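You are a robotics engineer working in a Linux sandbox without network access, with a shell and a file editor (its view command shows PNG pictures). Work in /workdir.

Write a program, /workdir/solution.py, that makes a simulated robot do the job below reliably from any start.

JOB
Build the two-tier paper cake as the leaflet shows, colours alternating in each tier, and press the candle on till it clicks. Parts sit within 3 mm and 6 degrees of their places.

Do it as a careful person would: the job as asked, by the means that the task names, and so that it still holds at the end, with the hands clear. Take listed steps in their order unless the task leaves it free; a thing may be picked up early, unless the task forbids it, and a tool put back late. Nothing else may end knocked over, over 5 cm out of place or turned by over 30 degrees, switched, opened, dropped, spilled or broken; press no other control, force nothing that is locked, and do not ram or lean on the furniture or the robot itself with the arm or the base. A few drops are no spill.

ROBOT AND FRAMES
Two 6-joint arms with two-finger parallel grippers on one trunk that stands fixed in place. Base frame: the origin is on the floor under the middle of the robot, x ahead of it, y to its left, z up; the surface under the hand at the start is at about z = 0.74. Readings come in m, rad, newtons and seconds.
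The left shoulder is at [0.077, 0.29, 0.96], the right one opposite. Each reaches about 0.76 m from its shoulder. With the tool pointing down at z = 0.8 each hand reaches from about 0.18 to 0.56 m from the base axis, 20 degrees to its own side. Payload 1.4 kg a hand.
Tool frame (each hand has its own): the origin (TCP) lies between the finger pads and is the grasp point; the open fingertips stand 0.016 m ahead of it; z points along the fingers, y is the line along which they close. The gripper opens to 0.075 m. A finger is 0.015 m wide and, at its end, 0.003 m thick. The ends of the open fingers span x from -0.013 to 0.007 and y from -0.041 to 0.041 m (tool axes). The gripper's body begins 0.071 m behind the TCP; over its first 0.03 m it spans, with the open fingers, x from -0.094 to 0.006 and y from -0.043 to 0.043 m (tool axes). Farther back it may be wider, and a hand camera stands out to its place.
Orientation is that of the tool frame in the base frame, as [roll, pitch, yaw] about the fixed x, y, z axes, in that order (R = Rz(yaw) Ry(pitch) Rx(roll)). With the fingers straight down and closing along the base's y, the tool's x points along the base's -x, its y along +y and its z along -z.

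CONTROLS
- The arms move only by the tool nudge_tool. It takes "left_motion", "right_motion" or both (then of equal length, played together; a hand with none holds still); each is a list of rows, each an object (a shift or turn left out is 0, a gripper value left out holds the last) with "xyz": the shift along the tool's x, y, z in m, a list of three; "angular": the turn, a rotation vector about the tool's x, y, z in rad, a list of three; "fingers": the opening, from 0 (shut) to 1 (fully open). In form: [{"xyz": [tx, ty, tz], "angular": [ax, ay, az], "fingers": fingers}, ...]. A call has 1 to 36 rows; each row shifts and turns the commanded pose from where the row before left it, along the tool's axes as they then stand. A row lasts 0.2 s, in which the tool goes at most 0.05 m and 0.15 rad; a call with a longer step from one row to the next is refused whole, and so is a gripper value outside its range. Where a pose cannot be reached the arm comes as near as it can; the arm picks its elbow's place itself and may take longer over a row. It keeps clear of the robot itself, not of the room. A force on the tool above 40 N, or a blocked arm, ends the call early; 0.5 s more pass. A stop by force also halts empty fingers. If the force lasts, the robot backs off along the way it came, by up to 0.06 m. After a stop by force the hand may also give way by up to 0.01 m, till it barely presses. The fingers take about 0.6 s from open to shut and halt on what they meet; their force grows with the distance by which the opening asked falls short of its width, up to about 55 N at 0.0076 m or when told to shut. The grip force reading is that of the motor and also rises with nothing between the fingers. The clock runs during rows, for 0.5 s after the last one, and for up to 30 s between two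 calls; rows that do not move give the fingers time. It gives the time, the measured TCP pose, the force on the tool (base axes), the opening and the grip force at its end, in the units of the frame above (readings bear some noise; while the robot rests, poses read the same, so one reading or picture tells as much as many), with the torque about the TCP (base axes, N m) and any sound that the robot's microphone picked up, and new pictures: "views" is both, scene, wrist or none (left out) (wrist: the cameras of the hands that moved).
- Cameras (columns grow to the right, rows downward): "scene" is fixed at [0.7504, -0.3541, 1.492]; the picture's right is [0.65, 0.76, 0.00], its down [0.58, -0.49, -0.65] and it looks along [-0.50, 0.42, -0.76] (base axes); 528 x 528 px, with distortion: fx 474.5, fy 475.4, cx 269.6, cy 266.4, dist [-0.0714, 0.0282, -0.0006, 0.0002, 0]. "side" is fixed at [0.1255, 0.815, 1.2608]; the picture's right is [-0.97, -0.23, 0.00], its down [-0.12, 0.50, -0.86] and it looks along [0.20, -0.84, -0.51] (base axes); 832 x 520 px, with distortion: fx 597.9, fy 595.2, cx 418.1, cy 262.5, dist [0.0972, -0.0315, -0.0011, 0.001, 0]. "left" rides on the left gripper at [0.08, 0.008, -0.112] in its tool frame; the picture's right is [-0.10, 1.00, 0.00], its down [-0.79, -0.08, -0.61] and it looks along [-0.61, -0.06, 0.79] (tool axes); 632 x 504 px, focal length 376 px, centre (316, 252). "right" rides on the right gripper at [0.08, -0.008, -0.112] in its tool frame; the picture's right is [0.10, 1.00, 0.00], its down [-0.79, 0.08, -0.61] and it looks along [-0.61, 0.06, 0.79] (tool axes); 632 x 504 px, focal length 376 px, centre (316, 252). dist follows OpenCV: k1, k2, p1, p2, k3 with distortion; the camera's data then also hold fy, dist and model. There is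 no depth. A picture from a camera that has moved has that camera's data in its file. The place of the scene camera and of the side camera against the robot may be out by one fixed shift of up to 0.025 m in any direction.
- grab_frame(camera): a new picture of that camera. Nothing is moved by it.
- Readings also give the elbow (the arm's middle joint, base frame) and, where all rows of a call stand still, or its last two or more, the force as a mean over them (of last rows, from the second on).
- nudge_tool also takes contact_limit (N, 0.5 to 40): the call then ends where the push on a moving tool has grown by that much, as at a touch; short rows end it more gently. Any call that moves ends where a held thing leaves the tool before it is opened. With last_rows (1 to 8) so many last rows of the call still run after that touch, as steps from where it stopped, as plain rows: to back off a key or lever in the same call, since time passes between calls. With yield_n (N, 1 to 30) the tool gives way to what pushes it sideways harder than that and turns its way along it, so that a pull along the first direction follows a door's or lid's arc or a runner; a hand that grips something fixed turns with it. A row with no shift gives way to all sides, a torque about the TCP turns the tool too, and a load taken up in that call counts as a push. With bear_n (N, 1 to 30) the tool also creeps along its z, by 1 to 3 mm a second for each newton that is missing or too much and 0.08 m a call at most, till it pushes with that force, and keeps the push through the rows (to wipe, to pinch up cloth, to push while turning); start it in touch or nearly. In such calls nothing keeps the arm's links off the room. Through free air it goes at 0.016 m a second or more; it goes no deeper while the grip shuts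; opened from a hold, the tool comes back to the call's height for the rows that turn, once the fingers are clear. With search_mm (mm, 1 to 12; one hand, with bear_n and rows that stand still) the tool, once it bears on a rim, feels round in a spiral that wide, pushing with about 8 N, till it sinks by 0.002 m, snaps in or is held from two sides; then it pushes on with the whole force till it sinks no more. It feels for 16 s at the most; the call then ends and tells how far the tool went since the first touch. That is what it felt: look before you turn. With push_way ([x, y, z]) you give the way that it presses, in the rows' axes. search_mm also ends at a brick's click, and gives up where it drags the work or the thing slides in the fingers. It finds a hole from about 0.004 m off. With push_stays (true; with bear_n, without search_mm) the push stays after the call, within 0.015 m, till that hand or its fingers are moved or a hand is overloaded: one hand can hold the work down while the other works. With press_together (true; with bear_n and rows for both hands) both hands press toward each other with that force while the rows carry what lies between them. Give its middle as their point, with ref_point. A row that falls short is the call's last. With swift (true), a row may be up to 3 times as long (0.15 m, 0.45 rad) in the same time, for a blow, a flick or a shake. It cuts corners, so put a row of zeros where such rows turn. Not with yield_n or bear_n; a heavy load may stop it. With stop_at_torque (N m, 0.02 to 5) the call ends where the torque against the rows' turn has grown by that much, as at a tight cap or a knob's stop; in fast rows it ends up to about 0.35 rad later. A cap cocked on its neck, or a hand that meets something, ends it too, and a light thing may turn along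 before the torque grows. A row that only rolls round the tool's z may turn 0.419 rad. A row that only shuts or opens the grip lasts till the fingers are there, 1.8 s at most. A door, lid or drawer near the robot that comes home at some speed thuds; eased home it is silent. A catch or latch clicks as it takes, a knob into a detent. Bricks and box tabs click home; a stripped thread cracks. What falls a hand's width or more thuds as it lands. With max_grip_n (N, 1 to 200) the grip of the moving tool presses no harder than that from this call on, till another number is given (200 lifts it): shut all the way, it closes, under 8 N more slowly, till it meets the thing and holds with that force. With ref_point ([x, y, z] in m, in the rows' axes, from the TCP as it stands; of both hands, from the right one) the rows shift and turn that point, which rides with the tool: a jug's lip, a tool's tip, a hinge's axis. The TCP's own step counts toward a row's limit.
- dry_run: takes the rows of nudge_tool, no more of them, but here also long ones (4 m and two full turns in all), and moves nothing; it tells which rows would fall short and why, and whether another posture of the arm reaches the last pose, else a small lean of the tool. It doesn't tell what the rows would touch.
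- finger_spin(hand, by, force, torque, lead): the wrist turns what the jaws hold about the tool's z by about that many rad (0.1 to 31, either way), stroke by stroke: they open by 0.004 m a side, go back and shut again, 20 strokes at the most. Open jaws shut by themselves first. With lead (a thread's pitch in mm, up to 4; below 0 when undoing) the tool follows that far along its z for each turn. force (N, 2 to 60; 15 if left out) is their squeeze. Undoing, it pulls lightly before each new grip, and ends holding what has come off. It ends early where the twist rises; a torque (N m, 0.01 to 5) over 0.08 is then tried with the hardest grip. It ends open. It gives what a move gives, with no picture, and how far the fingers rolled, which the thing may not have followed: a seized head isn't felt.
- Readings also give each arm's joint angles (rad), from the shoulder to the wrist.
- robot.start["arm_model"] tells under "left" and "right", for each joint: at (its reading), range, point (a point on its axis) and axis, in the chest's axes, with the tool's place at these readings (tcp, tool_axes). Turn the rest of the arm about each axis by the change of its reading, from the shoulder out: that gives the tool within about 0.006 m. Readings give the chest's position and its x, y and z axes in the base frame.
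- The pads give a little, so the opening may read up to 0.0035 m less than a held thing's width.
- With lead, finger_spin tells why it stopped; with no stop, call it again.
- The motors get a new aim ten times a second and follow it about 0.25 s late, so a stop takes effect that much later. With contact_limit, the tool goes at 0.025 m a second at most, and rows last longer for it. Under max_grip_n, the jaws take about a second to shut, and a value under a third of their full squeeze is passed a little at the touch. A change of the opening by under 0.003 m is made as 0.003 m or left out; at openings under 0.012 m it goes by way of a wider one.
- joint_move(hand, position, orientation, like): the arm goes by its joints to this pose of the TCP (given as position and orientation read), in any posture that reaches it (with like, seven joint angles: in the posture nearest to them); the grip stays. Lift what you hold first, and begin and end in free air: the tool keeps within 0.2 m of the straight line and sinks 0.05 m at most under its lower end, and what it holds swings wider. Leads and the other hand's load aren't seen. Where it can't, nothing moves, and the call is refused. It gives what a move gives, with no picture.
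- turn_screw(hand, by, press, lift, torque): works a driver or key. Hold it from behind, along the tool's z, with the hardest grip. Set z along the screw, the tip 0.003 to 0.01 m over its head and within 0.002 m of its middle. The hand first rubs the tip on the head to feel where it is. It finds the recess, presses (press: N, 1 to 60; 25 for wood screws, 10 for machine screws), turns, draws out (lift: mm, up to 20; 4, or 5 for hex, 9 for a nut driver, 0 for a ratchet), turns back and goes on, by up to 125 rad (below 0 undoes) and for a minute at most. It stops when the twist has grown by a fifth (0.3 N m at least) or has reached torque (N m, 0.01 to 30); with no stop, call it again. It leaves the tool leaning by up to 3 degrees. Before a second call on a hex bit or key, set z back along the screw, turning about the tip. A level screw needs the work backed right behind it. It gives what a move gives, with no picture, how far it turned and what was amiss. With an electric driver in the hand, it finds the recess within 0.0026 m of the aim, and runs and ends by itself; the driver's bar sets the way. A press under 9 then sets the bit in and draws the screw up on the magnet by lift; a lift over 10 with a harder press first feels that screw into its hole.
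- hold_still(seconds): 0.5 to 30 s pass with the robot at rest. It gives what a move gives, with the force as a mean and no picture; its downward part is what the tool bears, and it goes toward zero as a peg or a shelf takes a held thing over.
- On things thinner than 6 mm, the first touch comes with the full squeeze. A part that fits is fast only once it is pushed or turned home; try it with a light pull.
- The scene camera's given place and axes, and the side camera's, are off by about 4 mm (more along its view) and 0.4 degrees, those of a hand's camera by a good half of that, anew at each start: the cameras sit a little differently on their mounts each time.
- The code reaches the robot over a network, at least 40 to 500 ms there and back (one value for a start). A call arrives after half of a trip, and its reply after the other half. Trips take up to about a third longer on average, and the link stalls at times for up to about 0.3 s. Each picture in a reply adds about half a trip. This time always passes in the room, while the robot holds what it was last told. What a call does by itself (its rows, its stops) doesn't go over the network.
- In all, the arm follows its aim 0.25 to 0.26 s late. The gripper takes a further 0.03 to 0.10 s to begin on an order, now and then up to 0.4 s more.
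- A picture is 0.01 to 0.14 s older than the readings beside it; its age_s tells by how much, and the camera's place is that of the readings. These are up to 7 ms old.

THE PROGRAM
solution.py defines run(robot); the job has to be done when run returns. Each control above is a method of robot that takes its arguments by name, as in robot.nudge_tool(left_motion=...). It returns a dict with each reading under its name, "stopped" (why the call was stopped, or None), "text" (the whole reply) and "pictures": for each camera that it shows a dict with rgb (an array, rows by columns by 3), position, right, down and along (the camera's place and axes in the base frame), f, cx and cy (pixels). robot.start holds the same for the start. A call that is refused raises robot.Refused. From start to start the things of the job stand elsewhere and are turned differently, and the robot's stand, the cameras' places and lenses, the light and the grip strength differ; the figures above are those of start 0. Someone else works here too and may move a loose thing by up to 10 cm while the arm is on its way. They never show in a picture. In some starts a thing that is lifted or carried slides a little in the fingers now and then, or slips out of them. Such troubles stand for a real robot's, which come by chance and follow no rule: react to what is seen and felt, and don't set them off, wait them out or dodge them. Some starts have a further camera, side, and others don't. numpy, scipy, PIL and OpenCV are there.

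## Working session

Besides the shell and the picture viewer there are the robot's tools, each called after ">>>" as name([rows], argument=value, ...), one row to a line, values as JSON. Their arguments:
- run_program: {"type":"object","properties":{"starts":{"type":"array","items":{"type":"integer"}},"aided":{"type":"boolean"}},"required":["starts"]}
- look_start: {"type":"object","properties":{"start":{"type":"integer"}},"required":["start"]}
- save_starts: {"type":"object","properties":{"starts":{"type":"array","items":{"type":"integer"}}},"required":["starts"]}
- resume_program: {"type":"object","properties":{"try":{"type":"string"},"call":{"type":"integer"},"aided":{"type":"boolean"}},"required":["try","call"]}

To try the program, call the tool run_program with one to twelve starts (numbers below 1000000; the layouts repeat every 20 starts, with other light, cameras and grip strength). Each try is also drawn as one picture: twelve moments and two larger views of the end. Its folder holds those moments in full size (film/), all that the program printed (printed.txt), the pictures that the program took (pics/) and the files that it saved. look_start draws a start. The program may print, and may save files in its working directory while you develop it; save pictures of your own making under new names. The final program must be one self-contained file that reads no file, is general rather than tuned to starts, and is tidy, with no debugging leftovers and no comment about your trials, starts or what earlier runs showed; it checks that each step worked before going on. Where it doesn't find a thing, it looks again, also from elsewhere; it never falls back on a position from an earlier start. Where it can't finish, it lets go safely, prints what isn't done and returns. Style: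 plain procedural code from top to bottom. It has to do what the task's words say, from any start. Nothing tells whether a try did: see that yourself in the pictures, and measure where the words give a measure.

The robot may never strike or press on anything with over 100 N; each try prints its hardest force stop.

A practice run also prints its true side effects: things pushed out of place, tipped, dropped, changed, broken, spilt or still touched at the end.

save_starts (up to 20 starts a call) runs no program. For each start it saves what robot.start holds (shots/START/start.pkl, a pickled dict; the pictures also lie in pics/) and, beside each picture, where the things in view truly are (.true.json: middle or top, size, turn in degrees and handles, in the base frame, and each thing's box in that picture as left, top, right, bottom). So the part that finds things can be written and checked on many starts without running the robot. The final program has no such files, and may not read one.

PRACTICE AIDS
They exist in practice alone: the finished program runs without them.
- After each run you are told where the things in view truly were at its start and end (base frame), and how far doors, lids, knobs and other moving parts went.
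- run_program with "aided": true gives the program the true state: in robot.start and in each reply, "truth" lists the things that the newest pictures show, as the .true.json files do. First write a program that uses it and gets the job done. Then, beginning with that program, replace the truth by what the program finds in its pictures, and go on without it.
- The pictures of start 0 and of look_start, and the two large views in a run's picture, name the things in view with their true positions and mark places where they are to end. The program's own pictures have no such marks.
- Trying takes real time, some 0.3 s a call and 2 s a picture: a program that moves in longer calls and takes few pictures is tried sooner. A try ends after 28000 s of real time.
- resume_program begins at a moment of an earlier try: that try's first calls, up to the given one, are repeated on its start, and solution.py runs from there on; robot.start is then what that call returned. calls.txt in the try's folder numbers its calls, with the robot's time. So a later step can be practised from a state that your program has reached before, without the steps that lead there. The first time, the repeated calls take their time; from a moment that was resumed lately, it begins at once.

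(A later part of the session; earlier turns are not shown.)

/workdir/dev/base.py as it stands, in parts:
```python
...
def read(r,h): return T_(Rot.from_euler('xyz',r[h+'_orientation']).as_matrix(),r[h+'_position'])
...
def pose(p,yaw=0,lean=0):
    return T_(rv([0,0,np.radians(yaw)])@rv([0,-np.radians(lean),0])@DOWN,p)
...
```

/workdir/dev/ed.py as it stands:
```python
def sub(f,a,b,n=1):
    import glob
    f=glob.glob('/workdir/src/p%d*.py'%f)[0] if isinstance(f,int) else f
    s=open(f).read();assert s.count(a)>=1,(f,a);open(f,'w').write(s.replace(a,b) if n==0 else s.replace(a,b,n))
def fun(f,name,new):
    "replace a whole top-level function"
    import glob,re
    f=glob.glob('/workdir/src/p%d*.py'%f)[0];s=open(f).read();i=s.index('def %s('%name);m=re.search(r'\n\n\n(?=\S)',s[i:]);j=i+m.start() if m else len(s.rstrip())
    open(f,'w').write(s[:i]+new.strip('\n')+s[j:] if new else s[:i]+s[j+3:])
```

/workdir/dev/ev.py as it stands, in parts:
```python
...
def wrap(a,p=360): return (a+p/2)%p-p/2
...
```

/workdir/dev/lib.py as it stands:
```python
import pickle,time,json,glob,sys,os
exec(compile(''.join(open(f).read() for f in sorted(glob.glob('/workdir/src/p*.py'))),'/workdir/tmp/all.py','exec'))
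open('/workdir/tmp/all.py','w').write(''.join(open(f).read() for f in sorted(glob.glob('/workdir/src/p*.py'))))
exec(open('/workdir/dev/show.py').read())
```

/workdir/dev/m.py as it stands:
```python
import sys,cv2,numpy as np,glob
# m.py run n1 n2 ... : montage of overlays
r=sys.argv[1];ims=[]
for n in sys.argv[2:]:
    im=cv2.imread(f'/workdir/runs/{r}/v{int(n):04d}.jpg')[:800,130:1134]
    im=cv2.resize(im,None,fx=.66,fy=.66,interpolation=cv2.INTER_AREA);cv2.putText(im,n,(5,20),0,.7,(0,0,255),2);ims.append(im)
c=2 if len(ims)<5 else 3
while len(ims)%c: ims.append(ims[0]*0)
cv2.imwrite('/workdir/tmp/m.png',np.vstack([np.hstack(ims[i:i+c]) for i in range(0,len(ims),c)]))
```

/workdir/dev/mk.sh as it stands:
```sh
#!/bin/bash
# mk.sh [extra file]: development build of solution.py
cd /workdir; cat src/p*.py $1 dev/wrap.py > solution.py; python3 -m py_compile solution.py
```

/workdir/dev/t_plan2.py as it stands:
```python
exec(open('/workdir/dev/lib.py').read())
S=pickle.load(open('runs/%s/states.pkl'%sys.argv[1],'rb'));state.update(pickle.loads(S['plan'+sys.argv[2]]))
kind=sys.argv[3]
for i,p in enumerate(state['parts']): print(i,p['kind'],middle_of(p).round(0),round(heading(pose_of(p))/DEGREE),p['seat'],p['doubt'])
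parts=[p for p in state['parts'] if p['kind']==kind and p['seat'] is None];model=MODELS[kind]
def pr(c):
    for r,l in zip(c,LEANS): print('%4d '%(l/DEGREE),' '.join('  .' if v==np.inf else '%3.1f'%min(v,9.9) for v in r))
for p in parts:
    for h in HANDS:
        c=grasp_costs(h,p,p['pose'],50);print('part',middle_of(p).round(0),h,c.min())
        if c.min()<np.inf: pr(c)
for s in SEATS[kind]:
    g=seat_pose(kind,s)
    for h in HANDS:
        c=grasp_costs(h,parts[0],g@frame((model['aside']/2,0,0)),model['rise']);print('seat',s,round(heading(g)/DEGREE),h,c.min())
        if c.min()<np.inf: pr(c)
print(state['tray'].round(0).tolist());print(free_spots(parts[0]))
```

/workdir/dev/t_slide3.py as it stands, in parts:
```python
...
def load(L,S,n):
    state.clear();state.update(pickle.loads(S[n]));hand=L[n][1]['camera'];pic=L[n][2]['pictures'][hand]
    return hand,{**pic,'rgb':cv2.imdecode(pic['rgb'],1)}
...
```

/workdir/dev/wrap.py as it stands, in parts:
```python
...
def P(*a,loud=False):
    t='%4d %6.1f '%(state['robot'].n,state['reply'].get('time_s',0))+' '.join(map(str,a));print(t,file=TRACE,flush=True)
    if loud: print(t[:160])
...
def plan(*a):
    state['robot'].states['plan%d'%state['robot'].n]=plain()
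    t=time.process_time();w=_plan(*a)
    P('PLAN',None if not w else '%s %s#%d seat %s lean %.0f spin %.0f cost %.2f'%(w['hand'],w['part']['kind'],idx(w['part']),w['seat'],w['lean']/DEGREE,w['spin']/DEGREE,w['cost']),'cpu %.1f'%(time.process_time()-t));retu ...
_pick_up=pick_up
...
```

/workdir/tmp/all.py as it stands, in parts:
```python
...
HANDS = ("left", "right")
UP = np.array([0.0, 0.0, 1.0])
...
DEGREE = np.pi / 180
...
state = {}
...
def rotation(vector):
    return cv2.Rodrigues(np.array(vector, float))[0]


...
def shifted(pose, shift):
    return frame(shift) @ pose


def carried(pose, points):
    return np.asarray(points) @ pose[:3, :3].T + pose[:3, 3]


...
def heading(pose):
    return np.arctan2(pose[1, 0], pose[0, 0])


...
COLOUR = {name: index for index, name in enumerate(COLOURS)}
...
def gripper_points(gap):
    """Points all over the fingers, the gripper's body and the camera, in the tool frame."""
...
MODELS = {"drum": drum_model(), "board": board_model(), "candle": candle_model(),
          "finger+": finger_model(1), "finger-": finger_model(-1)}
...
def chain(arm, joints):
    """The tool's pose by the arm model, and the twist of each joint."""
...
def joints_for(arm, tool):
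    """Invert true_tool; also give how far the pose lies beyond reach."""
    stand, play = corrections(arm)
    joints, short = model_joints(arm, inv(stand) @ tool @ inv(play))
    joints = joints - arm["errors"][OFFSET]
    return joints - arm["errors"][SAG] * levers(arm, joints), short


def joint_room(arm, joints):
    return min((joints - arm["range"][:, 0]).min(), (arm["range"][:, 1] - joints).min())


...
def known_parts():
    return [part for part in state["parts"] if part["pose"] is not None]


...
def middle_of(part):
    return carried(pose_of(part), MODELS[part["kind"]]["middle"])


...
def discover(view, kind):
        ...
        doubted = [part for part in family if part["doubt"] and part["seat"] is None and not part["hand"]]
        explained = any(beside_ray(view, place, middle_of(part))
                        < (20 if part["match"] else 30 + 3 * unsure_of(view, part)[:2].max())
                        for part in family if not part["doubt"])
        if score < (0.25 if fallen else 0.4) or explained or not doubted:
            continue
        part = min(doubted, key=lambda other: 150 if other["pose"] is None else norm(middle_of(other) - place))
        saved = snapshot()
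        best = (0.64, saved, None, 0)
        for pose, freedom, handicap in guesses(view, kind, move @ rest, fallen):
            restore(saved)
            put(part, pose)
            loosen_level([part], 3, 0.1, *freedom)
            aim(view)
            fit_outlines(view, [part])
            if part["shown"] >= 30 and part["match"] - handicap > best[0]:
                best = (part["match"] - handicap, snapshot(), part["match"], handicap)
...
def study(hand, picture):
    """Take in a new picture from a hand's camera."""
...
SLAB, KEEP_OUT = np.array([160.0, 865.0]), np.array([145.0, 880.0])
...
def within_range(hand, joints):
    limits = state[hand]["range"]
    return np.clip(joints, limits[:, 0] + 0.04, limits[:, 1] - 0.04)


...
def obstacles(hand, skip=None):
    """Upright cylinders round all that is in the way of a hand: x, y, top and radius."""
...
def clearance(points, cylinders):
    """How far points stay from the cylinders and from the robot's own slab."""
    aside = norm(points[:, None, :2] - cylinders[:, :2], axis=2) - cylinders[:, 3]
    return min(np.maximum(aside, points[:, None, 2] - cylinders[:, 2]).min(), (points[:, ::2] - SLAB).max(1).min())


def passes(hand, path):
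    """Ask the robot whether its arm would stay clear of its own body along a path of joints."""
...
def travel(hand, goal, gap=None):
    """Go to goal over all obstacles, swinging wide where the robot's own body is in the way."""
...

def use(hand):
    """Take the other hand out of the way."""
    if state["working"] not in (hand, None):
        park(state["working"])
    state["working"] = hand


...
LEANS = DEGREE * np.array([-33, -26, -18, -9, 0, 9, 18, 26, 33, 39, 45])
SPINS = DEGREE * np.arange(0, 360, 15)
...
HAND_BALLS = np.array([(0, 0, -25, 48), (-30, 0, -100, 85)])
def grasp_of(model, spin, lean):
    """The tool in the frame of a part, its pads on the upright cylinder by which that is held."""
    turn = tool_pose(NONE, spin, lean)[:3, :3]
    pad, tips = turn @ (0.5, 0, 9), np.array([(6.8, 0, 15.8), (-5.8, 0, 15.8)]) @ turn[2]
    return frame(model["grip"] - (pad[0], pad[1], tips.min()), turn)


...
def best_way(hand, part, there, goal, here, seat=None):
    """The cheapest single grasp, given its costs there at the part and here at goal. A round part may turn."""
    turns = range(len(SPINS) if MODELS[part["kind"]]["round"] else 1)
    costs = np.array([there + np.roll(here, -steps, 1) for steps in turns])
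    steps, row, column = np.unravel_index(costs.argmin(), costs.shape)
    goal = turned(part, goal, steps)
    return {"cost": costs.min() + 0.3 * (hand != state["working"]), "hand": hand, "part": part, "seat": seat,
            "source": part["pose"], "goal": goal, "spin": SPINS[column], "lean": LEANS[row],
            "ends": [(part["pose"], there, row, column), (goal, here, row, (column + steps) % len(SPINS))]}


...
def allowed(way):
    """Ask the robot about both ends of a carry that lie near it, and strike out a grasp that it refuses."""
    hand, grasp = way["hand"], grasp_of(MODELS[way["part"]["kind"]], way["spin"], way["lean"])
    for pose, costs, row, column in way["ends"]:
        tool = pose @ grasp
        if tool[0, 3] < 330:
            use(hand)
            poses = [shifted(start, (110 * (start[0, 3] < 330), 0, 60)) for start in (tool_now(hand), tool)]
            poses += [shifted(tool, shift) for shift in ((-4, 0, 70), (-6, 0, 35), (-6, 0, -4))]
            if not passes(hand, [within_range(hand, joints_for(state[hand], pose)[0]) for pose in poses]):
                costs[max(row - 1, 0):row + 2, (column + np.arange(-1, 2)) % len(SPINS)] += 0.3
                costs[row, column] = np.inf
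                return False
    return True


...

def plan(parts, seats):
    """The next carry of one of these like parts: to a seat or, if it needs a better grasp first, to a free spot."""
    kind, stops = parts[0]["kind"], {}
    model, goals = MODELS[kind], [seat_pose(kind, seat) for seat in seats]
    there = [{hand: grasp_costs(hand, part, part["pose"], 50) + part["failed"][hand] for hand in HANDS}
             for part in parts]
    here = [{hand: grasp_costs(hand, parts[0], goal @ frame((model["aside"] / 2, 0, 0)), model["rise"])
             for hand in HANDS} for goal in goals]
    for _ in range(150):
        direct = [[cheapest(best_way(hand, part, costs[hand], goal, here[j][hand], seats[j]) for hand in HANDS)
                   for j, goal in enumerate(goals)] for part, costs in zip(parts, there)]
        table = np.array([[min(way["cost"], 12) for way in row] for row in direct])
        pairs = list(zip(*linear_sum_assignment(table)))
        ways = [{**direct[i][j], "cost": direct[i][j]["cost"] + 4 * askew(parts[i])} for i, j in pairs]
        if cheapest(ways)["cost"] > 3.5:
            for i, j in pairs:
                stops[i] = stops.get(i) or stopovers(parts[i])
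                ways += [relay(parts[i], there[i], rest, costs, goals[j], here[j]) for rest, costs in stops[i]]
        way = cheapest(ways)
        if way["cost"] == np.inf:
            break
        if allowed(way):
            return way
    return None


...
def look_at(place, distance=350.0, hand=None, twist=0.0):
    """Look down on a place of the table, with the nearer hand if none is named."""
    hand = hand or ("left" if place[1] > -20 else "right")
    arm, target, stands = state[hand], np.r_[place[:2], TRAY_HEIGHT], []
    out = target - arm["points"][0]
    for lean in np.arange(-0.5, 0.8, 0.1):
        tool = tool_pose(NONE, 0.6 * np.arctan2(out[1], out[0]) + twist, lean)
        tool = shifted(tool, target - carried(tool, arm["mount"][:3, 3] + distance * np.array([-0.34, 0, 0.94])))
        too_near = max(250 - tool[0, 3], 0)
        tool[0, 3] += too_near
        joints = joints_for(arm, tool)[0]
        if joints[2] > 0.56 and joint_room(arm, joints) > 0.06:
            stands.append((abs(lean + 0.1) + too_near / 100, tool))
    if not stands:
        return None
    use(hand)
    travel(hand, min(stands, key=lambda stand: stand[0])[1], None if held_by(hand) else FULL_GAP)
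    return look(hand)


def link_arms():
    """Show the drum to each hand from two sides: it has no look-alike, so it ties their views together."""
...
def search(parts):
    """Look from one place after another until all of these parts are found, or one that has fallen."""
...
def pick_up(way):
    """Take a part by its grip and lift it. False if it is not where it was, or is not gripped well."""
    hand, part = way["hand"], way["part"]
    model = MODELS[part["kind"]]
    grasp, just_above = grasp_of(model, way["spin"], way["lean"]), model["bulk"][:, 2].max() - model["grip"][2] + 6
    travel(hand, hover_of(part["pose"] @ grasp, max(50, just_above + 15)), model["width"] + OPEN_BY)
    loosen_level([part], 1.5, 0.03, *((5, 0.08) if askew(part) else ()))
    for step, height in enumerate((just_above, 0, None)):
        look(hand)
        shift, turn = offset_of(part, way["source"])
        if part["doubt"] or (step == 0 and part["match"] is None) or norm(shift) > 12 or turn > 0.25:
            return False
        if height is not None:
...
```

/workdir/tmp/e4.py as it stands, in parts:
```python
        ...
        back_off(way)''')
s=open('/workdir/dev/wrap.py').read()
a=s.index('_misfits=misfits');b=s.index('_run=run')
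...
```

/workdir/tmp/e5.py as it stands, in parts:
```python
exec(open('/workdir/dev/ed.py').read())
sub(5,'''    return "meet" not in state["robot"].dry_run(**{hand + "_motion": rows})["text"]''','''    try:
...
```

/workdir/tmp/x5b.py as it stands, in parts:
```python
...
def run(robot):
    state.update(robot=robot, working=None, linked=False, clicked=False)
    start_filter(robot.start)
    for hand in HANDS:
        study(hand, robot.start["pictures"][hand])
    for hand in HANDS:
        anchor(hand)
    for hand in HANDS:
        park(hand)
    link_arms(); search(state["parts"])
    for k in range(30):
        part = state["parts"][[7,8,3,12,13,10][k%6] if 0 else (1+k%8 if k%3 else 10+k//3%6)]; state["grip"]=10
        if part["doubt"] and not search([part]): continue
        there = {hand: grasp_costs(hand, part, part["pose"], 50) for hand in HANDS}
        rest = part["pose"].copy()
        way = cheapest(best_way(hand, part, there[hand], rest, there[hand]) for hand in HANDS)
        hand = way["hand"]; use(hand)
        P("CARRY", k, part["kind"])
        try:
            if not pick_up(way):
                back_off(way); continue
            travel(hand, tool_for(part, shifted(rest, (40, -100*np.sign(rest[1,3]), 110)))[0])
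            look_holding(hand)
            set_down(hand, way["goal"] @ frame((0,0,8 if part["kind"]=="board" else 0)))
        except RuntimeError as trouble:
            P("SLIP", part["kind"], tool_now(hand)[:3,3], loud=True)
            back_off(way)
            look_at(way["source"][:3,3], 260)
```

```bash
cd /workdir && export OMP_NUM_THREADS=1; python3 dev/t_plan2.py 023_start111 313 brown 2>&1 | grep -v "^ *[-0-9]*  \(  \. \)\{23\}  \.$" | cut -c1-120 | head -50; grep -v " dry " runs/023_start111/trace.txt | awk '$1<=151' | cut -c1-150 | head -30; ls runs | grep -E "start(11|31|51|91|71)$"
```

```text
0 drum [331.  46. 757.] 0 None False
1 pink [380.  48. 777.] 4 0 False
2 pink [334.  -4. 777.] -87 270 False
3 pink [281.  43. 777.] -177 180 False
4 pink [327.  96. 777.] 93 90 False
5 brown [363.  82. 777.] 49 45 False
6 brown [293.  78. 777.] 139 135 False
7 brown [200. 287. 765.] -177 None False
8 brown [192. 366. 765.] 3 None False
9 board [ 396. -251.  756.] 0 None False
10 yellow [ 288. -129.  761.] -8 None False
11 yellow [ 297. -289.  761.] 15 None False
12 yellow [ 218. -134.  761.] 12 None False
13 white [ 293. -209.  761.] -1 None False
14 white [ 223. -213.  761.] -4 None False
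15 white [ 227. -293.  761.] 9 None False
16 candle [ 396. -131.  770.] 0 None False
part [200. 287. 765.] left 1.2717022498318338
 -33    .   .   .   .   .   .   .   .   .   .   . 1.6 1.3 2.3   .   .   .   .   .   .   .   .   .   .
 -26    .   .   .   .   .   .   .   .   .   .   . 1.7 1.3 2.3   .   .   .   .   .   .   .   .   .   .
part [200. 287. 765.] right inf
part [192. 366. 765.] left 0.20468701660558675
 -33  0.9 0.9 0.9 0.9 0.9 2.0   .   .   .   .   .   .   .   .   .   .   .   . 9.9 2.9 1.3 0.9 0.9 0.9
 -26  0.6 0.6 0.6 0.6 0.6 1.9   .   .   .   .   .   .   .   .   .   .   .   . 9.8 3.4 1.5 0.7 0.6 0.6
 -18  0.3 0.3 0.3 0.3 0.3 2.0   .   .   .   .   .   .   .   .   .   .   .   . 9.9 4.1 1.9 0.9 0.4 0.3
  -9  0.7 0.6 0.6 0.2 0.7 2.9   .   .   .   .   .   .   .   .   .   .   .   . 9.5 4.9 2.5 1.5 0.9 0.9
   0  2.4 1.5 1.8 2.0 2.8 4.5   .   .   .   .   .   .   .   .   .   .   .   . 8.5 6.1 3.7 3.0 2.3 1.9
   9    .   .   .   . 6.2 6.8 7.4   .   .   .   .   .   .   .   .   .   .   . 8.2 6.9 6.2 5.5 4.7 4.5
  18    .   .   .   .   .   . 8.2   .   .   .   .   .   .   .   .   .   .   .   .   .   .   .   .   .
  26    .   .   .   .   .   . 9.1 6.7 5.3   .   .   .   .   .   .   .   .   .   .   .   .   .   .   .
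  33    .   .   .   .   .   . 9.8 5.6   .   .   .   .   .   .   .   .   .   .   .   .   .   .   .   .
  39    .   .   .   .   .   . 9.9 5.4   .   .   .   .   .   .   .   .   .   .   .   .   .   .   .   .
  45    .   .   .   .   .   . 9.9   .   .   .   .   .   .   .   .   .   .   .   .   .   .   .   .   .
part [192. 366. 765.] right inf
seat 45 49 left 0.5829289034236221
 -33  1.7 1.7 2.0   .   .   .   .   .   .   .   .   .   .   .   .   .   .   .   .   .   .   .   . 2.1
 -26  1.3 1.3 1.7   .   .   .   .   .   .   .   .   .   .   .   .   .   .   .   .   .   .   . 2.0 1.4
 -18  0.9 1.0 1.4   .   .   .   .   .   .   .   .   . 1.7   .   .   .   .   .   .   .   . 1.9 1.2 0.9
  -9  0.7 0.7 1.1   .   .   .   .   .   .   .   .   . 0.7   .   .   .   .   .   .   .   . 1.3 0.9 0.7
   0  0.6 0.6 1.1   .   .   .   .   .   .   .   .   . 0.6   .   .   .   .   .   .   .   . 1.2 0.8 0.6
   9  0.7 0.7 1.4   .   .   .   .   .   .   .   . 1.3 0.6 0.7 1.2   .   .   .   .   .   . 1.4 0.9 0.7
  18  0.9 0.9 1.9   .   .   .   .   .   .   .   .   . 0.9 0.9 1.4   .   .   .   .   .   . 1.6 1.1 0.9
  26  1.2 1.2   .   .   .   .   .   .   .   .   .   . 1.5 1.2 1.6   .   .   .   .   .   . 1.8 1.4 1.2
  33  1.5 1.7   .   .   .   .   .   .   .   .   .   . 2.1 1.5 2.0   .   .   .   .   .   . 2.2 1.7 1.5
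  39  1.9 2.3   .   .   .   .   .   .   .   .   .   .   . 1.9 2.4   .   .   .   .   .   .   . 2.1 1.9
  45  2.3   .   .   .   .   .   .   .   .   .   .   .   . 2.5 2.8   .   .   .   .   .   .   .   .   .
seat 45 49 right 0.8888763191614785
  18  0.9 0.9 1.4   .   .   .   .   .   .   .   .   .   .   .   .   .   .   .   .   .   . 2.0 1.2 0.9
  26  1.2 1.2 1.6   .   .   .   .   .   .   .   .   .   .   .   .   .   .   .   .   .   . 1.8 1.4 1.2
  33  1.5 1.5 2.0   .   .   .   .   .   .   .   .   .   .   .   .   .   .   .   .   .   . 2.2 1.7 1.5
   0    0.0 look left 0:0.80 
   0    0.0 look right 0:0.82 
   3    5.9 travel left [250. 440. 960.] [-1.6 -0.7 -0.4  0.1  0.2  0.2] q [-0.57 -0.03  1.93  1.2   1.58 -0.59]
   6   10.5 travel right [ 250. -360.  960.] [ 0.6  0.7 -0.8 -0.3 -0.1 -0.3] q [-0.21 -0.16  2.06  1.21  1.56 -0.22]
   8   15.9 travel right [308.  28. 942.] [-1.3  1.5 -0.6  0.7  0.5 -0.3] q [0.97 0.76 0.93 1.42 1.54 0.01]
   9   15.9 look right 0:0.82 
  11   19.8 travel right [300.  52. 942.] [ 0.1  0.2  0.2 -0.   0.1 -0.1] q [0.94 0.78 0.88 1.44 1.56 0.78]
  12   19.8 look right 0:0.81 
  14   25.8 travel right [ 250. -360.  960.] [ 0.8 -1.   2.  -0.6 -0.3  0.3] q [-0.22 -0.18  2.06  1.22  1.57 -0.24]
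  16   31.0 travel left [320.  42. 946.] [ 0.  -0.3 -0.8  0.  -0.  -0.2] q [0.69 0.52 1.31 1.35 1.52 0.62]
  17   31.0 look left 0:0.80 
  19   34.7 travel left [318.  53. 946.] [-0.2 -0.4  1.4 -0.2 -0.  -0.3] q [ 0.79  0.53  1.29  1.37  1.58 -0.07]
  20   34.7 look left 0:0.80 
  21   37.8 travel left [371.  85. 962.] [-1.3  1.4 -2.2  0.3  0.4  0.1] q [0.58 0.52 1.24 1.35 1.57 0.24]
  22   37.8 look left 0:0.80 1:0.80 9:0.83 10:0.77 16:0.72 
  23   44.0 travel left [313. 263. 965.] [ 1.1  0.   0.1  0.1 -0.3 -0.4] q [0.1  0.14 1.74 1.31 1.58 0.01]
  24   44.0 look left 0:0.81 1:0.82 2:0.83 3:0.84 5:0.80 6:0.71 
  25   50.1 travel left [431. 264. 962.] [ 0.2  0.9  1.8  0.  -0.5 -0. ] q [0.07 0.52 1.23 1.35 1.58 0.01]
  26   50.1 look left 0:0.79 1:0.85 5:0.83 
  28   56.8 travel left [250. 440. 960.] [-0.6 -0.2 -0.5  0.3  0.1  0.3] q [-0.6   0.01  1.89  1.2   1.58 -0.61]
  30   60.6 travel right [ 311. -149.  964.] [-0.2  0.3 -0.8 -0.3  0.2 -0.4] q [0.55 0.33 1.53 1.35 1.53 0.24]
  31   60.6 look right 0:0.83 1:0.81 5:0.81 9:0.83 10:0.80 11:0.77 13:0.85 16:0.65 
  32   66.4 travel right [ 430. -151.  961.] [-0.4 -0.6  1.5  0.3 -0.2  0.2] q [0.4  0.65 1.02 1.43 1.56 0.19]
  33   66.4 look right 0:0.82 9:0.78 16:0.51 
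  35   72.6 travel right [ 250. -112.  964.] [ 1.5 -0.3  0.5 -0.2 -0.  -0.2] q [0.78 0.32 1.56 1.42 1.51 0.27]
  36   72.6 look right 0:0.79 2:0.78 3:0.84 4:0.82 6:0.74 9:0.82 10:0.79 11:0.82 12:0.82 13:0.79 14:0.86 
  38   79.9 travel right [ 250. -360.  960.] [ 1.1  1.  -0.6  0.1  0.2  0.1] q [-0.2  -0.19  2.08  1.23  1.57 -0.2 ]
  40   83.1 travel left [250. 292. 964.] [-2.6 -0.2 -1.  -0.1  0.2  0.2] q [-0.02  0.09  1.89  1.43  1.59 -0.03]
  41   83.1 look left 0:0.82 1:0.83 2:0.82 3:0.86 4:0.82 5:0.82 6:0.78 7:0.68 
  43   88.3 travel left [250. 440. 960.] [ 0.6  0.8  1.7  0.3 -0.1  0.4] q [-0.6   0.01  1.88  1.21  1.59 -0.61]
```

```bash
cd /workdir && export OMP_NUM_THREADS=1; cat > tmp/g.py <<'E'
exec(open('/workdir/dev/lib.py').read())
S=pickle.load(open('runs/023_start111/states.pkl','rb'));state.update(pickle.loads(S['plan313']))
p=state['parts'][7];model=MODELS['brown'];print(carried(p['pose'],model['grip']).round(0),state['left']['range'].round(2).tolist())
for hand in HANDS:
  arm=state[hand];points,cyl=gripper_points(34),obstacles(hand,p)
  for lean in (-45,-39,-33,-26,-18,-9,0,9,18,26,33,39,45):
    row=[]
    for spin in SPINS:
        tool=p['pose']@grasp_of(model,spin,lean*DEGREE);hi,short=joints_for(arm,shifted(tool,50*UP));lo=joints_for(arm,tool)[0]
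        room=min(joint_room(arm,hi),joint_room(arm,lo));c=clearance(carried(tool,points),cyl)
        balls=carried(tool,HAND_BALLS[:,:3])[:,::2];fs=(norm(np.maximum(balls-KEEP_OUT,0),axis=1)-HAND_BALLS[:,3]).min()
        if c>-2 and room>-0.1 and short==0: row.append('%d:r%.2f c%.0f s%.0f e%.1f'%(spin/DEGREE,room,c,fs,hi[2]))
    print(hand,lean,' | '.join(row))
E
python3 tmp/g.py | cut -c1-260; grep " dry " runs/023_start111/trace.txt | cut -c13-200 | sed 's/[0-9.]\+/N/g' | sort | uniq -c | sort -rn | head -5
```

```text
[180. 285. 787.] [[-2.58, 3.02], [-1.54, 2.06], [0.03, 3.05], [-1.54, 1.54], [0.03, 3.11], [-2.06, 2.06]]
left -45 119:r0.43 c-2 s1 e2.3 | 135:r0.38 c-0 s5 e2.2 | 150:r0.35 c3 s9 e2.2 | 165:r0.33 c7 s11 e2.2 | 180:r0.32 c10 s12 e2.2 | 195:r0.33 c5 s10 e2.2 | 210:r0.35 c1 s8 e2.2 | 239:r0.44 c-2 s-5 e2.3
left -39 119:r0.48 c-1 s-1 e2.4 | 135:r0.44 c0 s4 e2.3 | 150:r0.41 c3 s7 e2.2 | 165:r0.39 c7 s9 e2.2 | 180:r0.38 c10 s9 e2.2 | 195:r0.39 c5 s8 e2.2 | 210:r0.41 c1 s5 e2.3 | 225:r0.44 c-1 s2 e2.3
left -33 119:r0.52 c-1 s-3 e2.4 | 135:r0.49 c0 s1 e2.4 | 150:r0.46 c3 s4 e2.3 | 165:r0.45 c7 s6 e2.3 | 180:r0.44 c10 s6 e2.3 | 195:r0.45 c5 s5 e2.3 | 210:r0.47 c2 s3 e2.3 | 225:r0.49 c-1 s-0 e2.4
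left -26 135:r0.54 c0 s-1 e2.4 | 150:r0.52 c3 s1 e2.4 | 165:r0.51 c7 s2 e2.4 | 180:r0.51 c10 s3 e2.3 | 195:r0.51 c6 s2 e2.4 | 210:r0.53 c2 s0 e2.4 | 225:r0.55 c-0 s-3 e2.4
left -18 135:r0.47 c-2 s-5 e2.5 | 165:r0.53 c1 s-2 e2.4 | 180:r0.54 c-1 s-2 e2.4 | 210:r0.51 c2 s-4 e2.5
left -9 210:r0.39 c-1 s-8 e2.6
left 0 
left 9 
left 18 
left 26 
left 33 
left 39 
left 45 
right -45 135:r0.06 c-0 s5 e0.6
right -39 
right -33 
right -26 
right -18 
right -9 
right 0 
right 9 
right 18 
right 26 
right 33 
right 39 
right 45 
     65 dry d fall short: row N, N, N (row N: the arm would meet the robot's body; short by N m and N rad; no clear posture reaches the last pose from here)
      8 dry N m and N rad; no clear posture reaches the last pose from here; it does with the tool turned by [N, N, -N] rad about the base axes)
      7 dry ld fall short: row N, N, N (row N: the arm would meet the robot's body; short by N m and N rad; no clear posture reaches the last pose from here)
```

```bash
cd /workdir && python3 dev/m.py 023_start111 41 $(grep look runs/023_start111/trace.txt | awk '$1>43 && $1<151' | grep " 8:" | awk '{print $1}' | head -3); grep look runs/023_start111/trace.txt | awk '$1>43 && $1<151' | grep " 8:" | cut -c1-150
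```

```text
(no output)
```

View /workdir/tmp/m.png

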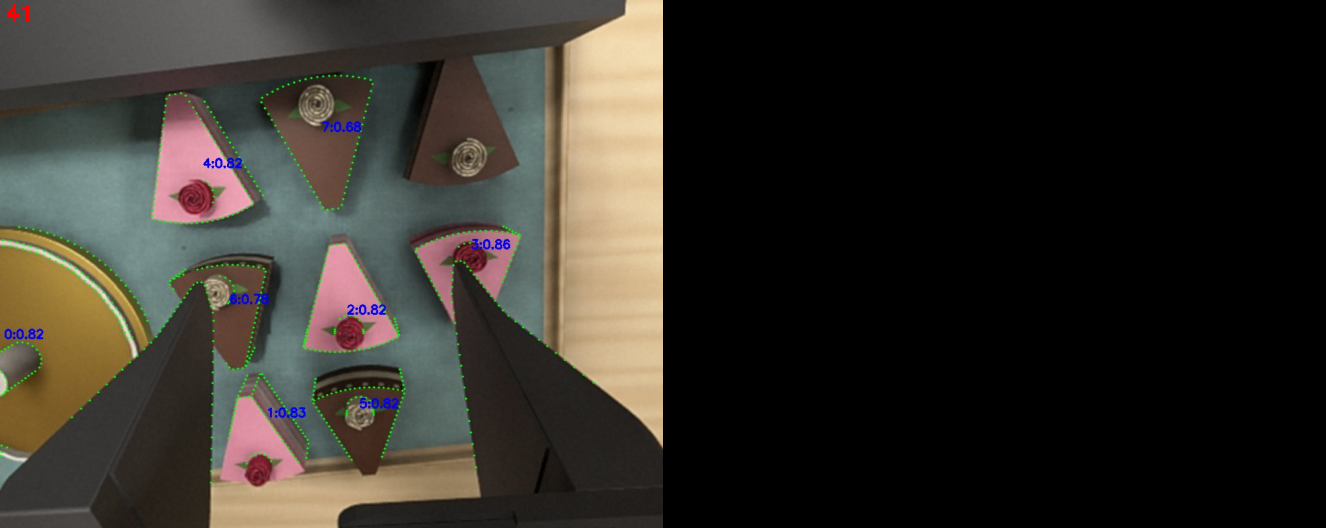

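```bash
cd /workdir && cat > dev/x6.py <<'E'


def build():
    link_arms();search(state["parts"])
    P('search done',state['robot'].n,loud=True)
    p=min([q for q in known_parts() if not MODELS[q['kind']]['round']],key=lambda q:carried(q['pose'],MODELS[q['kind']]['grip'])[0]);model=MODELS[p['kind']]
    hand='left' if middle_of(p)[1]>0 else 'right';use(hand);arm=state[hand]
    P(carried(p['pose'],model['grip']).round(0),loud=True)
    travel(hand,shifted(p['pose']@grasp_of(model,-heading(p['pose']),-0.6),(110,0,80)))
    for yaw in (0,15,-15):
      for lean in (-26,-33,-39,-43):
        tool=p['pose']@grasp_of(model,yaw*DEGREE-heading(p['pose']),lean*DEGREE);row=[]
        for h in (0,20,50,80):
            lo,hi=-40,24
            for _ in range(6):
                m=(lo+hi)/2
                if passes(hand,[within_range(hand,joints_for(arm,shifted(tool,(x,0,h)))[0]) for x in (80,m)]): hi=m
                else: lo=m
            t=shifted(tool,(hi,0,h));rd=chain(arm,joints_for(arm,t)[0])[0]
            f=lambda t:(norm(np.maximum(carried(t,HAND_BALLS[:,:3])[:,::2]-KEEP_OUT,0),axis=1)-HAND_BALLS[:,3]).round(0)
            row.append('%d %s%s'%(hi,f(t),f(rd)))
        P(yaw,lean,*row,loud=True)
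    return 'test'
E
bash dev/mk.sh dev/x6.py
```

```text
(no output)
```

>>> run_program(starts=[111,31], aided=true)

```text
start 111: the program ran to its end; ended at 350 s after 443 calls; force stops 0; side effects: none; picture: runs/025_start111/film.png
truly, at the start (base frame, m): gold cake drum middle [0.326, 0.06, 0.804], turned -88.0 degrees; large pink cake wedge middle [0.2, 0.223, 0.772], turned 2.0 degrees; large brown cake wedge middle [0.2, 0.303, 0.772], turned -178.0 degrees; large pink cake wedge middle [0.294, 0.307, 0.772], turned 2.0 degrees; large brown cake wedge middle [0.193, 0.383, 0.772], turned 2.0 degrees; large pink cake wedge middle [0.294, 0.387, 0.772], turned -178.0 degrees; large brown cake wedge middle [0.301, 0.227, 0.772], turned -178.0 degrees; large pink cake wedge middle [0.395, 0.231, 0.772], turned 2.0 degrees; large brown cake wedge middle [0.395, 0.311, 0.772], turned -178.0 degrees; small tier board middle [0.387, -0.238, 0.778], turned -88.0 degrees; small yellow cake wedge middle [0.211, -0.118, 0.768], turned 11.0 degrees; small white cake wedge middle [0.214, -0.197, 0.768], turned -5.0 degrees; small yellow cake wedge middle [0.281, -0.114, 0.768], turned -9.0 degrees; small white cake wedge middle [0.217, -0.277, 0.768], turned 8.0 degrees; small yellow cake wedge middle [0.287, -0.275, 0.768], turned 14.0 degrees; small white cake wedge middle [0.284, -0.194, 0.768], turned -2.0 degrees
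truly, at the end (base frame, m): gold cake drum middle [0.326, 0.06, 0.804], turned -88.0 degrees; large pink cake wedge middle [0.2, 0.223, 0.772], turned 2.0 degrees; large brown cake wedge middle [0.2, 0.303, 0.772], turned -178.0 degrees; large pink cake wedge middle [0.294, 0.307, 0.772], turned 2.0 degrees; large brown cake wedge middle [0.193, 0.383, 0.772], turned 2.0 degrees; large pink cake wedge middle [0.294, 0.387, 0.772], turned -178.0 degrees; large brown cake wedge middle [0.301, 0.227, 0.772], turned -178.0 degrees; large pink cake wedge middle [0.395, 0.231, 0.772], turned 2.0 degrees; large brown cake wedge middle [0.395, 0.311, 0.772], turned -178.0 degrees; small tier board middle [0.387, -0.238, 0.778], turned -88.0 degrees; small yellow cake wedge middle [0.211, -0.118, 0.768], turned 11.0 degrees; small white cake wedge middle [0.214, -0.197, 0.768], turned -5.0 degrees; small yellow cake wedge middle [0.281, -0.114, 0.768], turned -9.0 degrees; small white cake wedge middle [0.217, -0.277, 0.768], turned 8.0 degrees; small yellow cake wedge middle [0.287, -0.275, 0.768], turned 14.0 degrees; small white cake wedge middle [0.284, -0.194, 0.768], turned -2.0 degrees
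 151  303.3 search done 151
 151  303.3 [183. 287. 787.]
 177  307.5 0 -26 -6 [-1. 22.][-11.  11.] -3 [ 2. 27.][-7. 16.] -3 [ 2. 36.][-7. 26.] -14 [-1. 43.][-9. 34.]
 201  307.5 0 -33 -4 [ 5. 34.][-6. 22.] -1 [ 8. 37.][-3. 25.] -1 [ 8. 43.][-3. 32.] -30 [-12.  32.][-21.  22.]
 225  307.5 0 -39 -3 [ 8. 42.][-3. 29.] 0 [11. 45.][-0. 33.] 0 [11. 49.][ 0. 37.] -39 [-18.  25.][-26.  15.]
 249  307.5 0 -43 -3 [10. 46.][-2. 33.] 1 [14. 50.][ 2. 37.] 1 [14. 53.][ 3. 40.] -39 [-17.  25.][-27.  14.]
 273  307.5 15 -26 4 [ 9. 29.][-1. 18.] 8 [13. 35.][ 3. 24.] 7 [12. 43.][ 2. 33.] -16 [-3. 39.][-11.  31.]
 297  307.5 15 -33 7 [15. 42.][ 4. 30.] 8 [16. 43.][ 5. 32.] 8 [16. 49.][ 6. 38.] -28 [-11.  31.][-20.  22.]
 321  307.5 15 -39 6 [17. 48.][ 5. 35.] 10 [21. 52.][ 9. 40.] 9 [20. 55.][ 9. 43.] -39 [-18.  22.][-27.  12.]
 345  307.5 15 -43 7 [19. 53.][ 7. 40.] 10 [22. 56.][10. 43.] 10 [22. 58.][11. 46.] -39 [-18.  22.][-28.  11.]
 369  307.5 -15 -26 5 [10. 30.][-0. 19.] 7 [12. 34.][ 2. 23.] 7 [12. 43.][ 3. 33.] -17 [-4. 38.][-12.  30.]
 393  307.5 -15 -33 7 [15. 42.][ 4. 30.] 8 [16. 43.][ 5. 31.] 8 [16. 49.][ 6. 38.] -28 [-11.  31.][-20.  22.]
 417  307.5 -15 -39 6 [17. 48.][ 5. 35.] 10 [21. 52.][ 9. 39.] 9 [20. 55.][ 9. 42.] -39 [-18.  22.][-27.  12.]
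 441  307.5 -15 -43 7 [19. 53.][ 7. 40.] 10 [22. 56.][10. 43.] 10 [22. 58.][11. 45.] -39 [-18.  22.][-28.  11.]
Not done, as test. Not on the cake: pink, pink, pink, pink, brown, brown, brown, brown, board, yellow, yellow, yellow, white, white, white, candle.
calls 443 cpu 43

start 31: the program ran to its end; ended at 341 s after 441 calls; force stops 0; side effects: none; picture: runs/025_start31/film.png
truly, at the start (base frame, m): gold cake drum middle [0.326, 0.06, 0.804], turned -88.0 degrees; large pink cake wedge middle [0.2, 0.223, 0.772], turned 2.0 degrees; large brown cake wedge middle [0.2, 0.303, 0.772], turned -178.0 degrees; large pink cake wedge middle [0.294, 0.307, 0.772], turned 2.0 degrees; large brown cake wedge middle [0.193, 0.383, 0.772], turned 2.0 degrees; large pink cake wedge middle [0.294, 0.387, 0.772], turned -178.0 degrees; large brown cake wedge middle [0.301, 0.227, 0.772], turned -178.0 degrees; large pink cake wedge middle [0.395, 0.231, 0.772], turned 2.0 degrees; large brown cake wedge middle [0.395, 0.311, 0.772], turned -178.0 degrees; small tier board middle [0.387, -0.238, 0.778], turned -88.0 degrees; small yellow cake wedge middle [0.211, -0.118, 0.768], turned 11.0 degrees; small white cake wedge middle [0.214, -0.197, 0.768], turned -5.0 degrees; small yellow cake wedge middle [0.281, -0.114, 0.768], turned -9.0 degrees; small white cake wedge middle [0.217, -0.277, 0.768], turned 8.0 degrees; small yellow cake wedge middle [0.287, -0.275, 0.768], turned 14.0 degrees; small white cake wedge middle [0.284, -0.194, 0.768], turned -2.0 degrees
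truly, at the end (base frame, m): gold cake drum middle [0.326, 0.06, 0.804], turned -88.0 degrees; large pink cake wedge middle [0.2, 0.223, 0.772], turned 2.0 degrees; large brown cake wedge middle [0.2, 0.303, 0.772], turned -178.0 degrees; large pink cake wedge middle [0.294, 0.307, 0.772], turned 2.0 degrees; large brown cake wedge middle [0.193, 0.383, 0.772], turned 2.0 degrees; large pink cake wedge middle [0.294, 0.387, 0.772], turned -178.0 degrees; large brown cake wedge middle [0.301, 0.227, 0.772], turned -178.0 degrees; large pink cake wedge middle [0.395, 0.231, 0.772], turned 2.0 degrees; large brown cake wedge middle [0.395, 0.311, 0.772], turned -178.0 degrees; small tier board middle [0.387, -0.238, 0.778], turned -88.0 degrees; small yellow cake wedge middle [0.211, -0.118, 0.768], turned 11.0 degrees; small white cake wedge middle [0.214, -0.197, 0.768], turned -5.0 degrees; small yellow cake wedge middle [0.281, -0.114, 0.768], turned -9.0 degrees; small white cake wedge middle [0.217, -0.277, 0.768], turned 8.0 degrees; small yellow cake wedge middle [0.287, -0.275, 0.768], turned 14.0 degrees; small white cake wedge middle [0.284, -0.194, 0.768], turned -2.0 degrees
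 149  298.2 search done 149
 149  298.2 [181. 284. 787.]
 175  302.3 0 -26 -6 [-3. 20.][-10.  11.] -3 [ 0. 25.][-7. 16.] -3 [ 0. 35.][-7. 26.] -13 [-1. 42.][-8. 35.]
 199  302.3 0 -33 -5 [ 2. 31.][-7. 21.] -2 [ 5. 35.][-4. 25.] -1 [ 6. 42.][-2. 33.] -30 [-13.  31.][-20.  23.]
 223  302.3 0 -39 -4 [ 6. 39.][-4. 29.] -1 [ 9. 42.][-1. 32.] 0 [10. 47.][ 1. 37.] -39 [-19.  24.][-26.  15.]
 247  302.3 0 -43 -3 [ 9. 45.][-2. 34.] 0 [12. 48.][ 2. 37.] 0 [12. 50.][ 2. 39.] -39 [-19.  24.][-27.  14.]
 271  302.3 15 -26 5 [ 8. 29.][-0. 19.] 6 [ 9. 32.][ 1. 23.] 6 [ 9. 40.][ 2. 32.] -17 [-5. 37.][-12.  31.]
 295  302.3 15 -33 6 [12. 39.][ 3. 29.] 8 [14. 42.][ 6. 32.] 8 [14. 48.][ 6. 38.] -28 [-12.  30.][-20.  22.]
 319  302.3 15 -39 6 [15. 46.][ 5. 36.] 9 [18. 49.][ 8. 39.] 9 [18. 53.][ 9. 43.] -39 [-19.  21.][-26.  13.]
 343  302.3 15 -43 7 [18. 51.][ 7. 40.] 10 [21. 54.][11. 44.] 9 [20. 56.][10. 45.] -39 [-19.  21.][-28.  12.]
 367  302.3 -15 -26 4 [ 7. 28.][-1. 18.] 6 [ 9. 32.][ 2. 23.] 7 [10. 41.][ 3. 33.] -17 [-5. 37.][-11.  31.]
 391  302.3 -15 -33 5 [11. 38.][ 3. 28.] 8 [14. 42.][ 6. 32.] 8 [14. 48.][ 6. 38.] -28 [-12.  30.][-19.  22.]
 415  302.3 -15 -39 6 [15. 46.][ 6. 36.] 9 [18. 49.][ 9. 39.] 9 [18. 53.][ 9. 43.] -39 [-19.  21.][-26.  13.]
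 439  302.3 -15 -43 6 [17. 50.][ 7. 39.] 10 [21. 54.][11. 44.] 9 [20. 56.][10. 45.] -6 [ 9. 50.][-1. 40.]
Not done, as test. Not on the cake: pink, pink, pink, pink, brown, brown, brown, brown, board, yellow, yellow, yellow, white, white, white, candle.
calls 441 cpu 43
```

```bash
cd /workdir && export OMP_NUM_THREADS=1; cat > dev/t_disc.py <<'E'
# t_disc.py run kind n... : what discover sees
exec(open('/workdir/dev/lib.py').read())
r,kind=sys.argv[1:3];L=pickle.load(open(f'/workdir/runs/{r}/log.pkl','rb'));S=pickle.load(open(f'/workdir/runs/{r}/states.pkl','rb'))
_cs,_g,_f=colour_search,guesses,fit_outlines
def colour_search(view,faces,pivot,radius,turn,count=1):
    m=_cs(view,faces,pivot,radius,turn,count)
    if count>1 and (faces[:,3]==COLOUR[kind]).any(): print('  cands',[(round(s,2),carried(v,pivot)[:2].round(0).tolist(),round(heading(v)/DEGREE)) for s,v in m])
    return m
def guesses(v,k,pose,f):
    g=_g(v,k,pose,f);print('  guess',k,pose[:2,3].round(0),len(g));return g
def fit_outlines(v,ps):
    _f(v,ps)
    if len(ps)==1 and ps[0]['kind']==kind: print('   fit',ps[0]['match'],ps[0]['shown'])
for n in map(int,sys.argv[3:]):
    state.clear();state.update(pickle.loads(S[n]));hand=L[n][1]['camera'];pic=L[n][2]['pictures'][hand];print(n)
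    v=study(hand,{**pic,"rgb":cv2.imdecode(pic["rgb"],1)})
E
grep -E "travel left" runs/025_start111/trace.txt | cut -c1-45 | awk '{printf "%s ",$0} END{print ""}' | tr -s ' ' | cut -c1-1500; python3 dev/t_disc.py 025_start111 brown $(python3 -c "
import pickle;S=pickle.load(open('runs/025_start111/states.pkl','rb'));print(*[k for k in S if isinstance(k,int) and 38<k<56])") | cut -c1-250
```

```text
 3 5.9 travel left [250. 440. 960.] [-1. 16 30.9 travel left [320. 42. 946.] [-0. 19 34.6 travel left [318. 53. 946.] [-0. 21 37.8 travel left [371. 85. 962.] [-1. 23 43.8 travel left [313. 263. 965.] [ 0. 25 49.8 travel left [431. 264. 962.] [ 0. 28 56.4 travel left [250. 440. 960.] [ 0. 40 81.9 travel left [250. 292. 964.] [-1. 43 87.5 travel left [250. 440. 960.] [0.5 50 103.4 travel left [519. 265. 950.] [-0. 53 109.2 travel left [267. 436. 965.] [-1. 55 114.1 travel left [414. 434. 962.] [-1. 58 119.0 travel left [250. 440. 960.] [ 0. 67 135.3 travel left [371. 85. 962.] [-1. 69 138.8 travel left [459. 93. 950.] [-1. 72 143.4 travel left [250. 81. 965.] [ 0. 75 149.3 travel left [414. 72. 888.] [-2. 77 153.6 travel left [336. 264. 888.] [ 1. 79 157.8 travel left [476. 264. 888.] [ 0. 82 164.0 travel left [250. 440. 960.] [ 1. 94 189.3 travel left [251. 308. 884.] [-0. 97 194.6 travel left [250. 440. 960.] [ 0. 104 214.9 travel left [568. 245. 882.] [-1. 107 220.3 travel left [288. 447. 888.] [ 0. 110 225.2 travel left [457. 446. 888.] [-1. 113 231.9 travel left [250. 440. 960.] [-0. 123 252.4 travel left [414. 72. 888.] [-0. 125 255.7 travel left [503. 63. 882.] [-2. 128 260.7 travel left [263. 72. 888.] [-0. 131 265.9 travel left [401. 78. 917.] [-0. 133 270.2 travel left [322. 266. 917.] [ 1. 135 274.8 travel left [462. 265. 917.] [-0. 138 280.2 travel left [250. 440.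 960.] [ 0. 150 303.3 travel left [250. 279. 914.] [-0. 153 307.5 travel left [298. 287. 883.] [-1. 443
41
  guess pink [156. 209.] 1
  cands [(np.float64(0.89), [395.0, 300.0], -176), (np.float64(0.87), [301.0, 217.0], -175), (np.float64(0.73), [197.0, 364.0], 10), (np.float64(0.76), [201.0, 287.0], -179), (np.float64(0.6), [365.0, 305.0], -32), (np.float64(0.59), [368.0, 283.0], 
  guess brown [149. 356.] 1
   fit 0.6336202089494833 66
  guess brown [249. 288.] 1
   fit 0.6889486748949167 63
  guess brown [323. 331.] 1
   fit 0.4311514615963384 66
  guess brown [335. 247.] 1
   fit 0.43594316774452946 67
  guess white [494.  -9.] 3
  guess white [335. 229.] 3
  guess white [505. -74.] 1
  guess white [307. 398.] 3
  guess white [410. 262.] 2
46
  cands [(np.float64(0.49), [691.0, -254.0], -48), (np.float64(0.47), [597.0, -208.0], -60), (np.float64(0.45), [717.0, -259.0], -25), (np.float64(0.43), [700.0, -225.0], -76), (np.float64(0.43), [610.0, -183.0], 0), (np.float64(0.46), [673.0, -228.0
  guess brown [ 658. -218.] 1
   fit 0.22606229117921153 70
  guess brown [ 573. -166.] 1
   fit 0.2842121239020223 70
  guess brown [ 673. -238.] 1
   fit 0.2151197177755246 68
  guess brown [ 689. -178.] 1
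   fit 0.3292321853916495 48
  guess brown [ 561. -183.] 1
   fit 0.23870140809975787 70
  guess brown [ 721. -235.] 1
   fit 0.24070643159215127 73
  guess white [510. -38.] 3
51
  cands [(np.float64(0.38), [662.0, 97.0], 134), (np.float64(0.34), [653.0, 119.0], -102), (np.float64(0.31), [733.0, 169.0], 143), (np.float64(0.3), [768.0, 157.0], 0), (np.float64(0.3), [815.0, 328.0], 19), (np.float64(0.3), [762.0, 327.0], 15)]
54
  cands [(np.float64(0.75), [394.0, 298.0], -178), (np.float64(0.71), [196.0, 372.0], 0), (np.float64(0.78), [303.0, 217.0], -179), (np.float64(0.55), [363.0, 312.0], -45), (np.float64(0.55), [283.0, 234.0], -86), (np.float64(0.5), [220.0, 381.0], -1
  guess brown [148. 372.] 0
  guess brown [329. 346.] 1
   fit 0.4141031566152237 63
  guess brown [280. 283.] 1
   fit 0.22668939149757997 44
  guess brown [254. 416.] 1
   fit 0.37450385466144115 44
  guess white [336. 246.] 3
  guess white [366. 247.] 3
  guess white [239. 301.] 2
```

```bash
cd /workdir && cat > tmp/e.py <<'E'
exec(open('/workdir/dev/ed.py').read())
sub(4,'best = (0.64, saved, None, 0)','best = (0.6, saved, None, 0)')
sub(6,'''"source": part["pose"], "goal": goal, "spin": SPINS[column], "lean": LEANS[row],
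''','''"source": part["pose"], "goal": goal, "spin": SPINS[column],
            "grasp": grasp_of(MODELS[part["kind"]], SPINS[column], LEANS[row]),
''')
sub(6,'''    hand, grasp = way["hand"], grasp_of(MODELS[way["part"]["kind"]], way["spin"], way["lean"])
    for pose, costs, row, column in way["ends"]:
        tool = pose @ grasp
''','''    hand = way["hand"]
    for pose, costs, row, column in way["ends"]:
        tool = pose @ way["grasp"]
''')
sub(6,'''def plan(parts, seats):''','''def way_out(part):
    """A short carry, by the very edge of the fingers, for a part whose grip is too near the slab for more."""
    spin = -heading(part["pose"])
    grasp = shifted(grasp_of(MODELS[part["kind"]], spin, -26 * DEGREE), 7 * rotation(spin * UP)[:, 0])
    return {"hand": nearer_hand(middle_of(part)), "part": part, "seat": None, "source": part["pose"],
            "goal": part["pose"], "spin": spin, "grasp": grasp}


def plan(parts, seats):''')
sub(6,'''        if allowed(way):
            return way
    return None''','''        if allowed(way):
            return way
    return next((way_out(part) for part in parts if carried(part["pose"], model["grip"])[0] < SLAB[0] + 30), None)''')
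sub(5,'''def use(hand):''','''def nearer_hand(place):
    return "left" if place[1] > -20 else "right"


def use(hand):''')
sub(7,'''hand = hand or ("left" if place[1] > -20 else "right")''','''hand = hand or nearer_hand(place)''')
sub(7,'''grasp, just_above = grasp_of(model, way["spin"], way["lean"]), model''','''grasp, just_above = way["grasp"], model''')
sub('/workdir/dev/wrap.py',"w['lean']/DEGREE,w['spin']/DEGREE,w['cost']","np.degrees(np.arcsin(w['grasp'][2,0])),w['spin']/DEGREE,w.get('cost',-1)")
E
python3 tmp/e.py; bash dev/mk.sh
```

```text
(no output)
```

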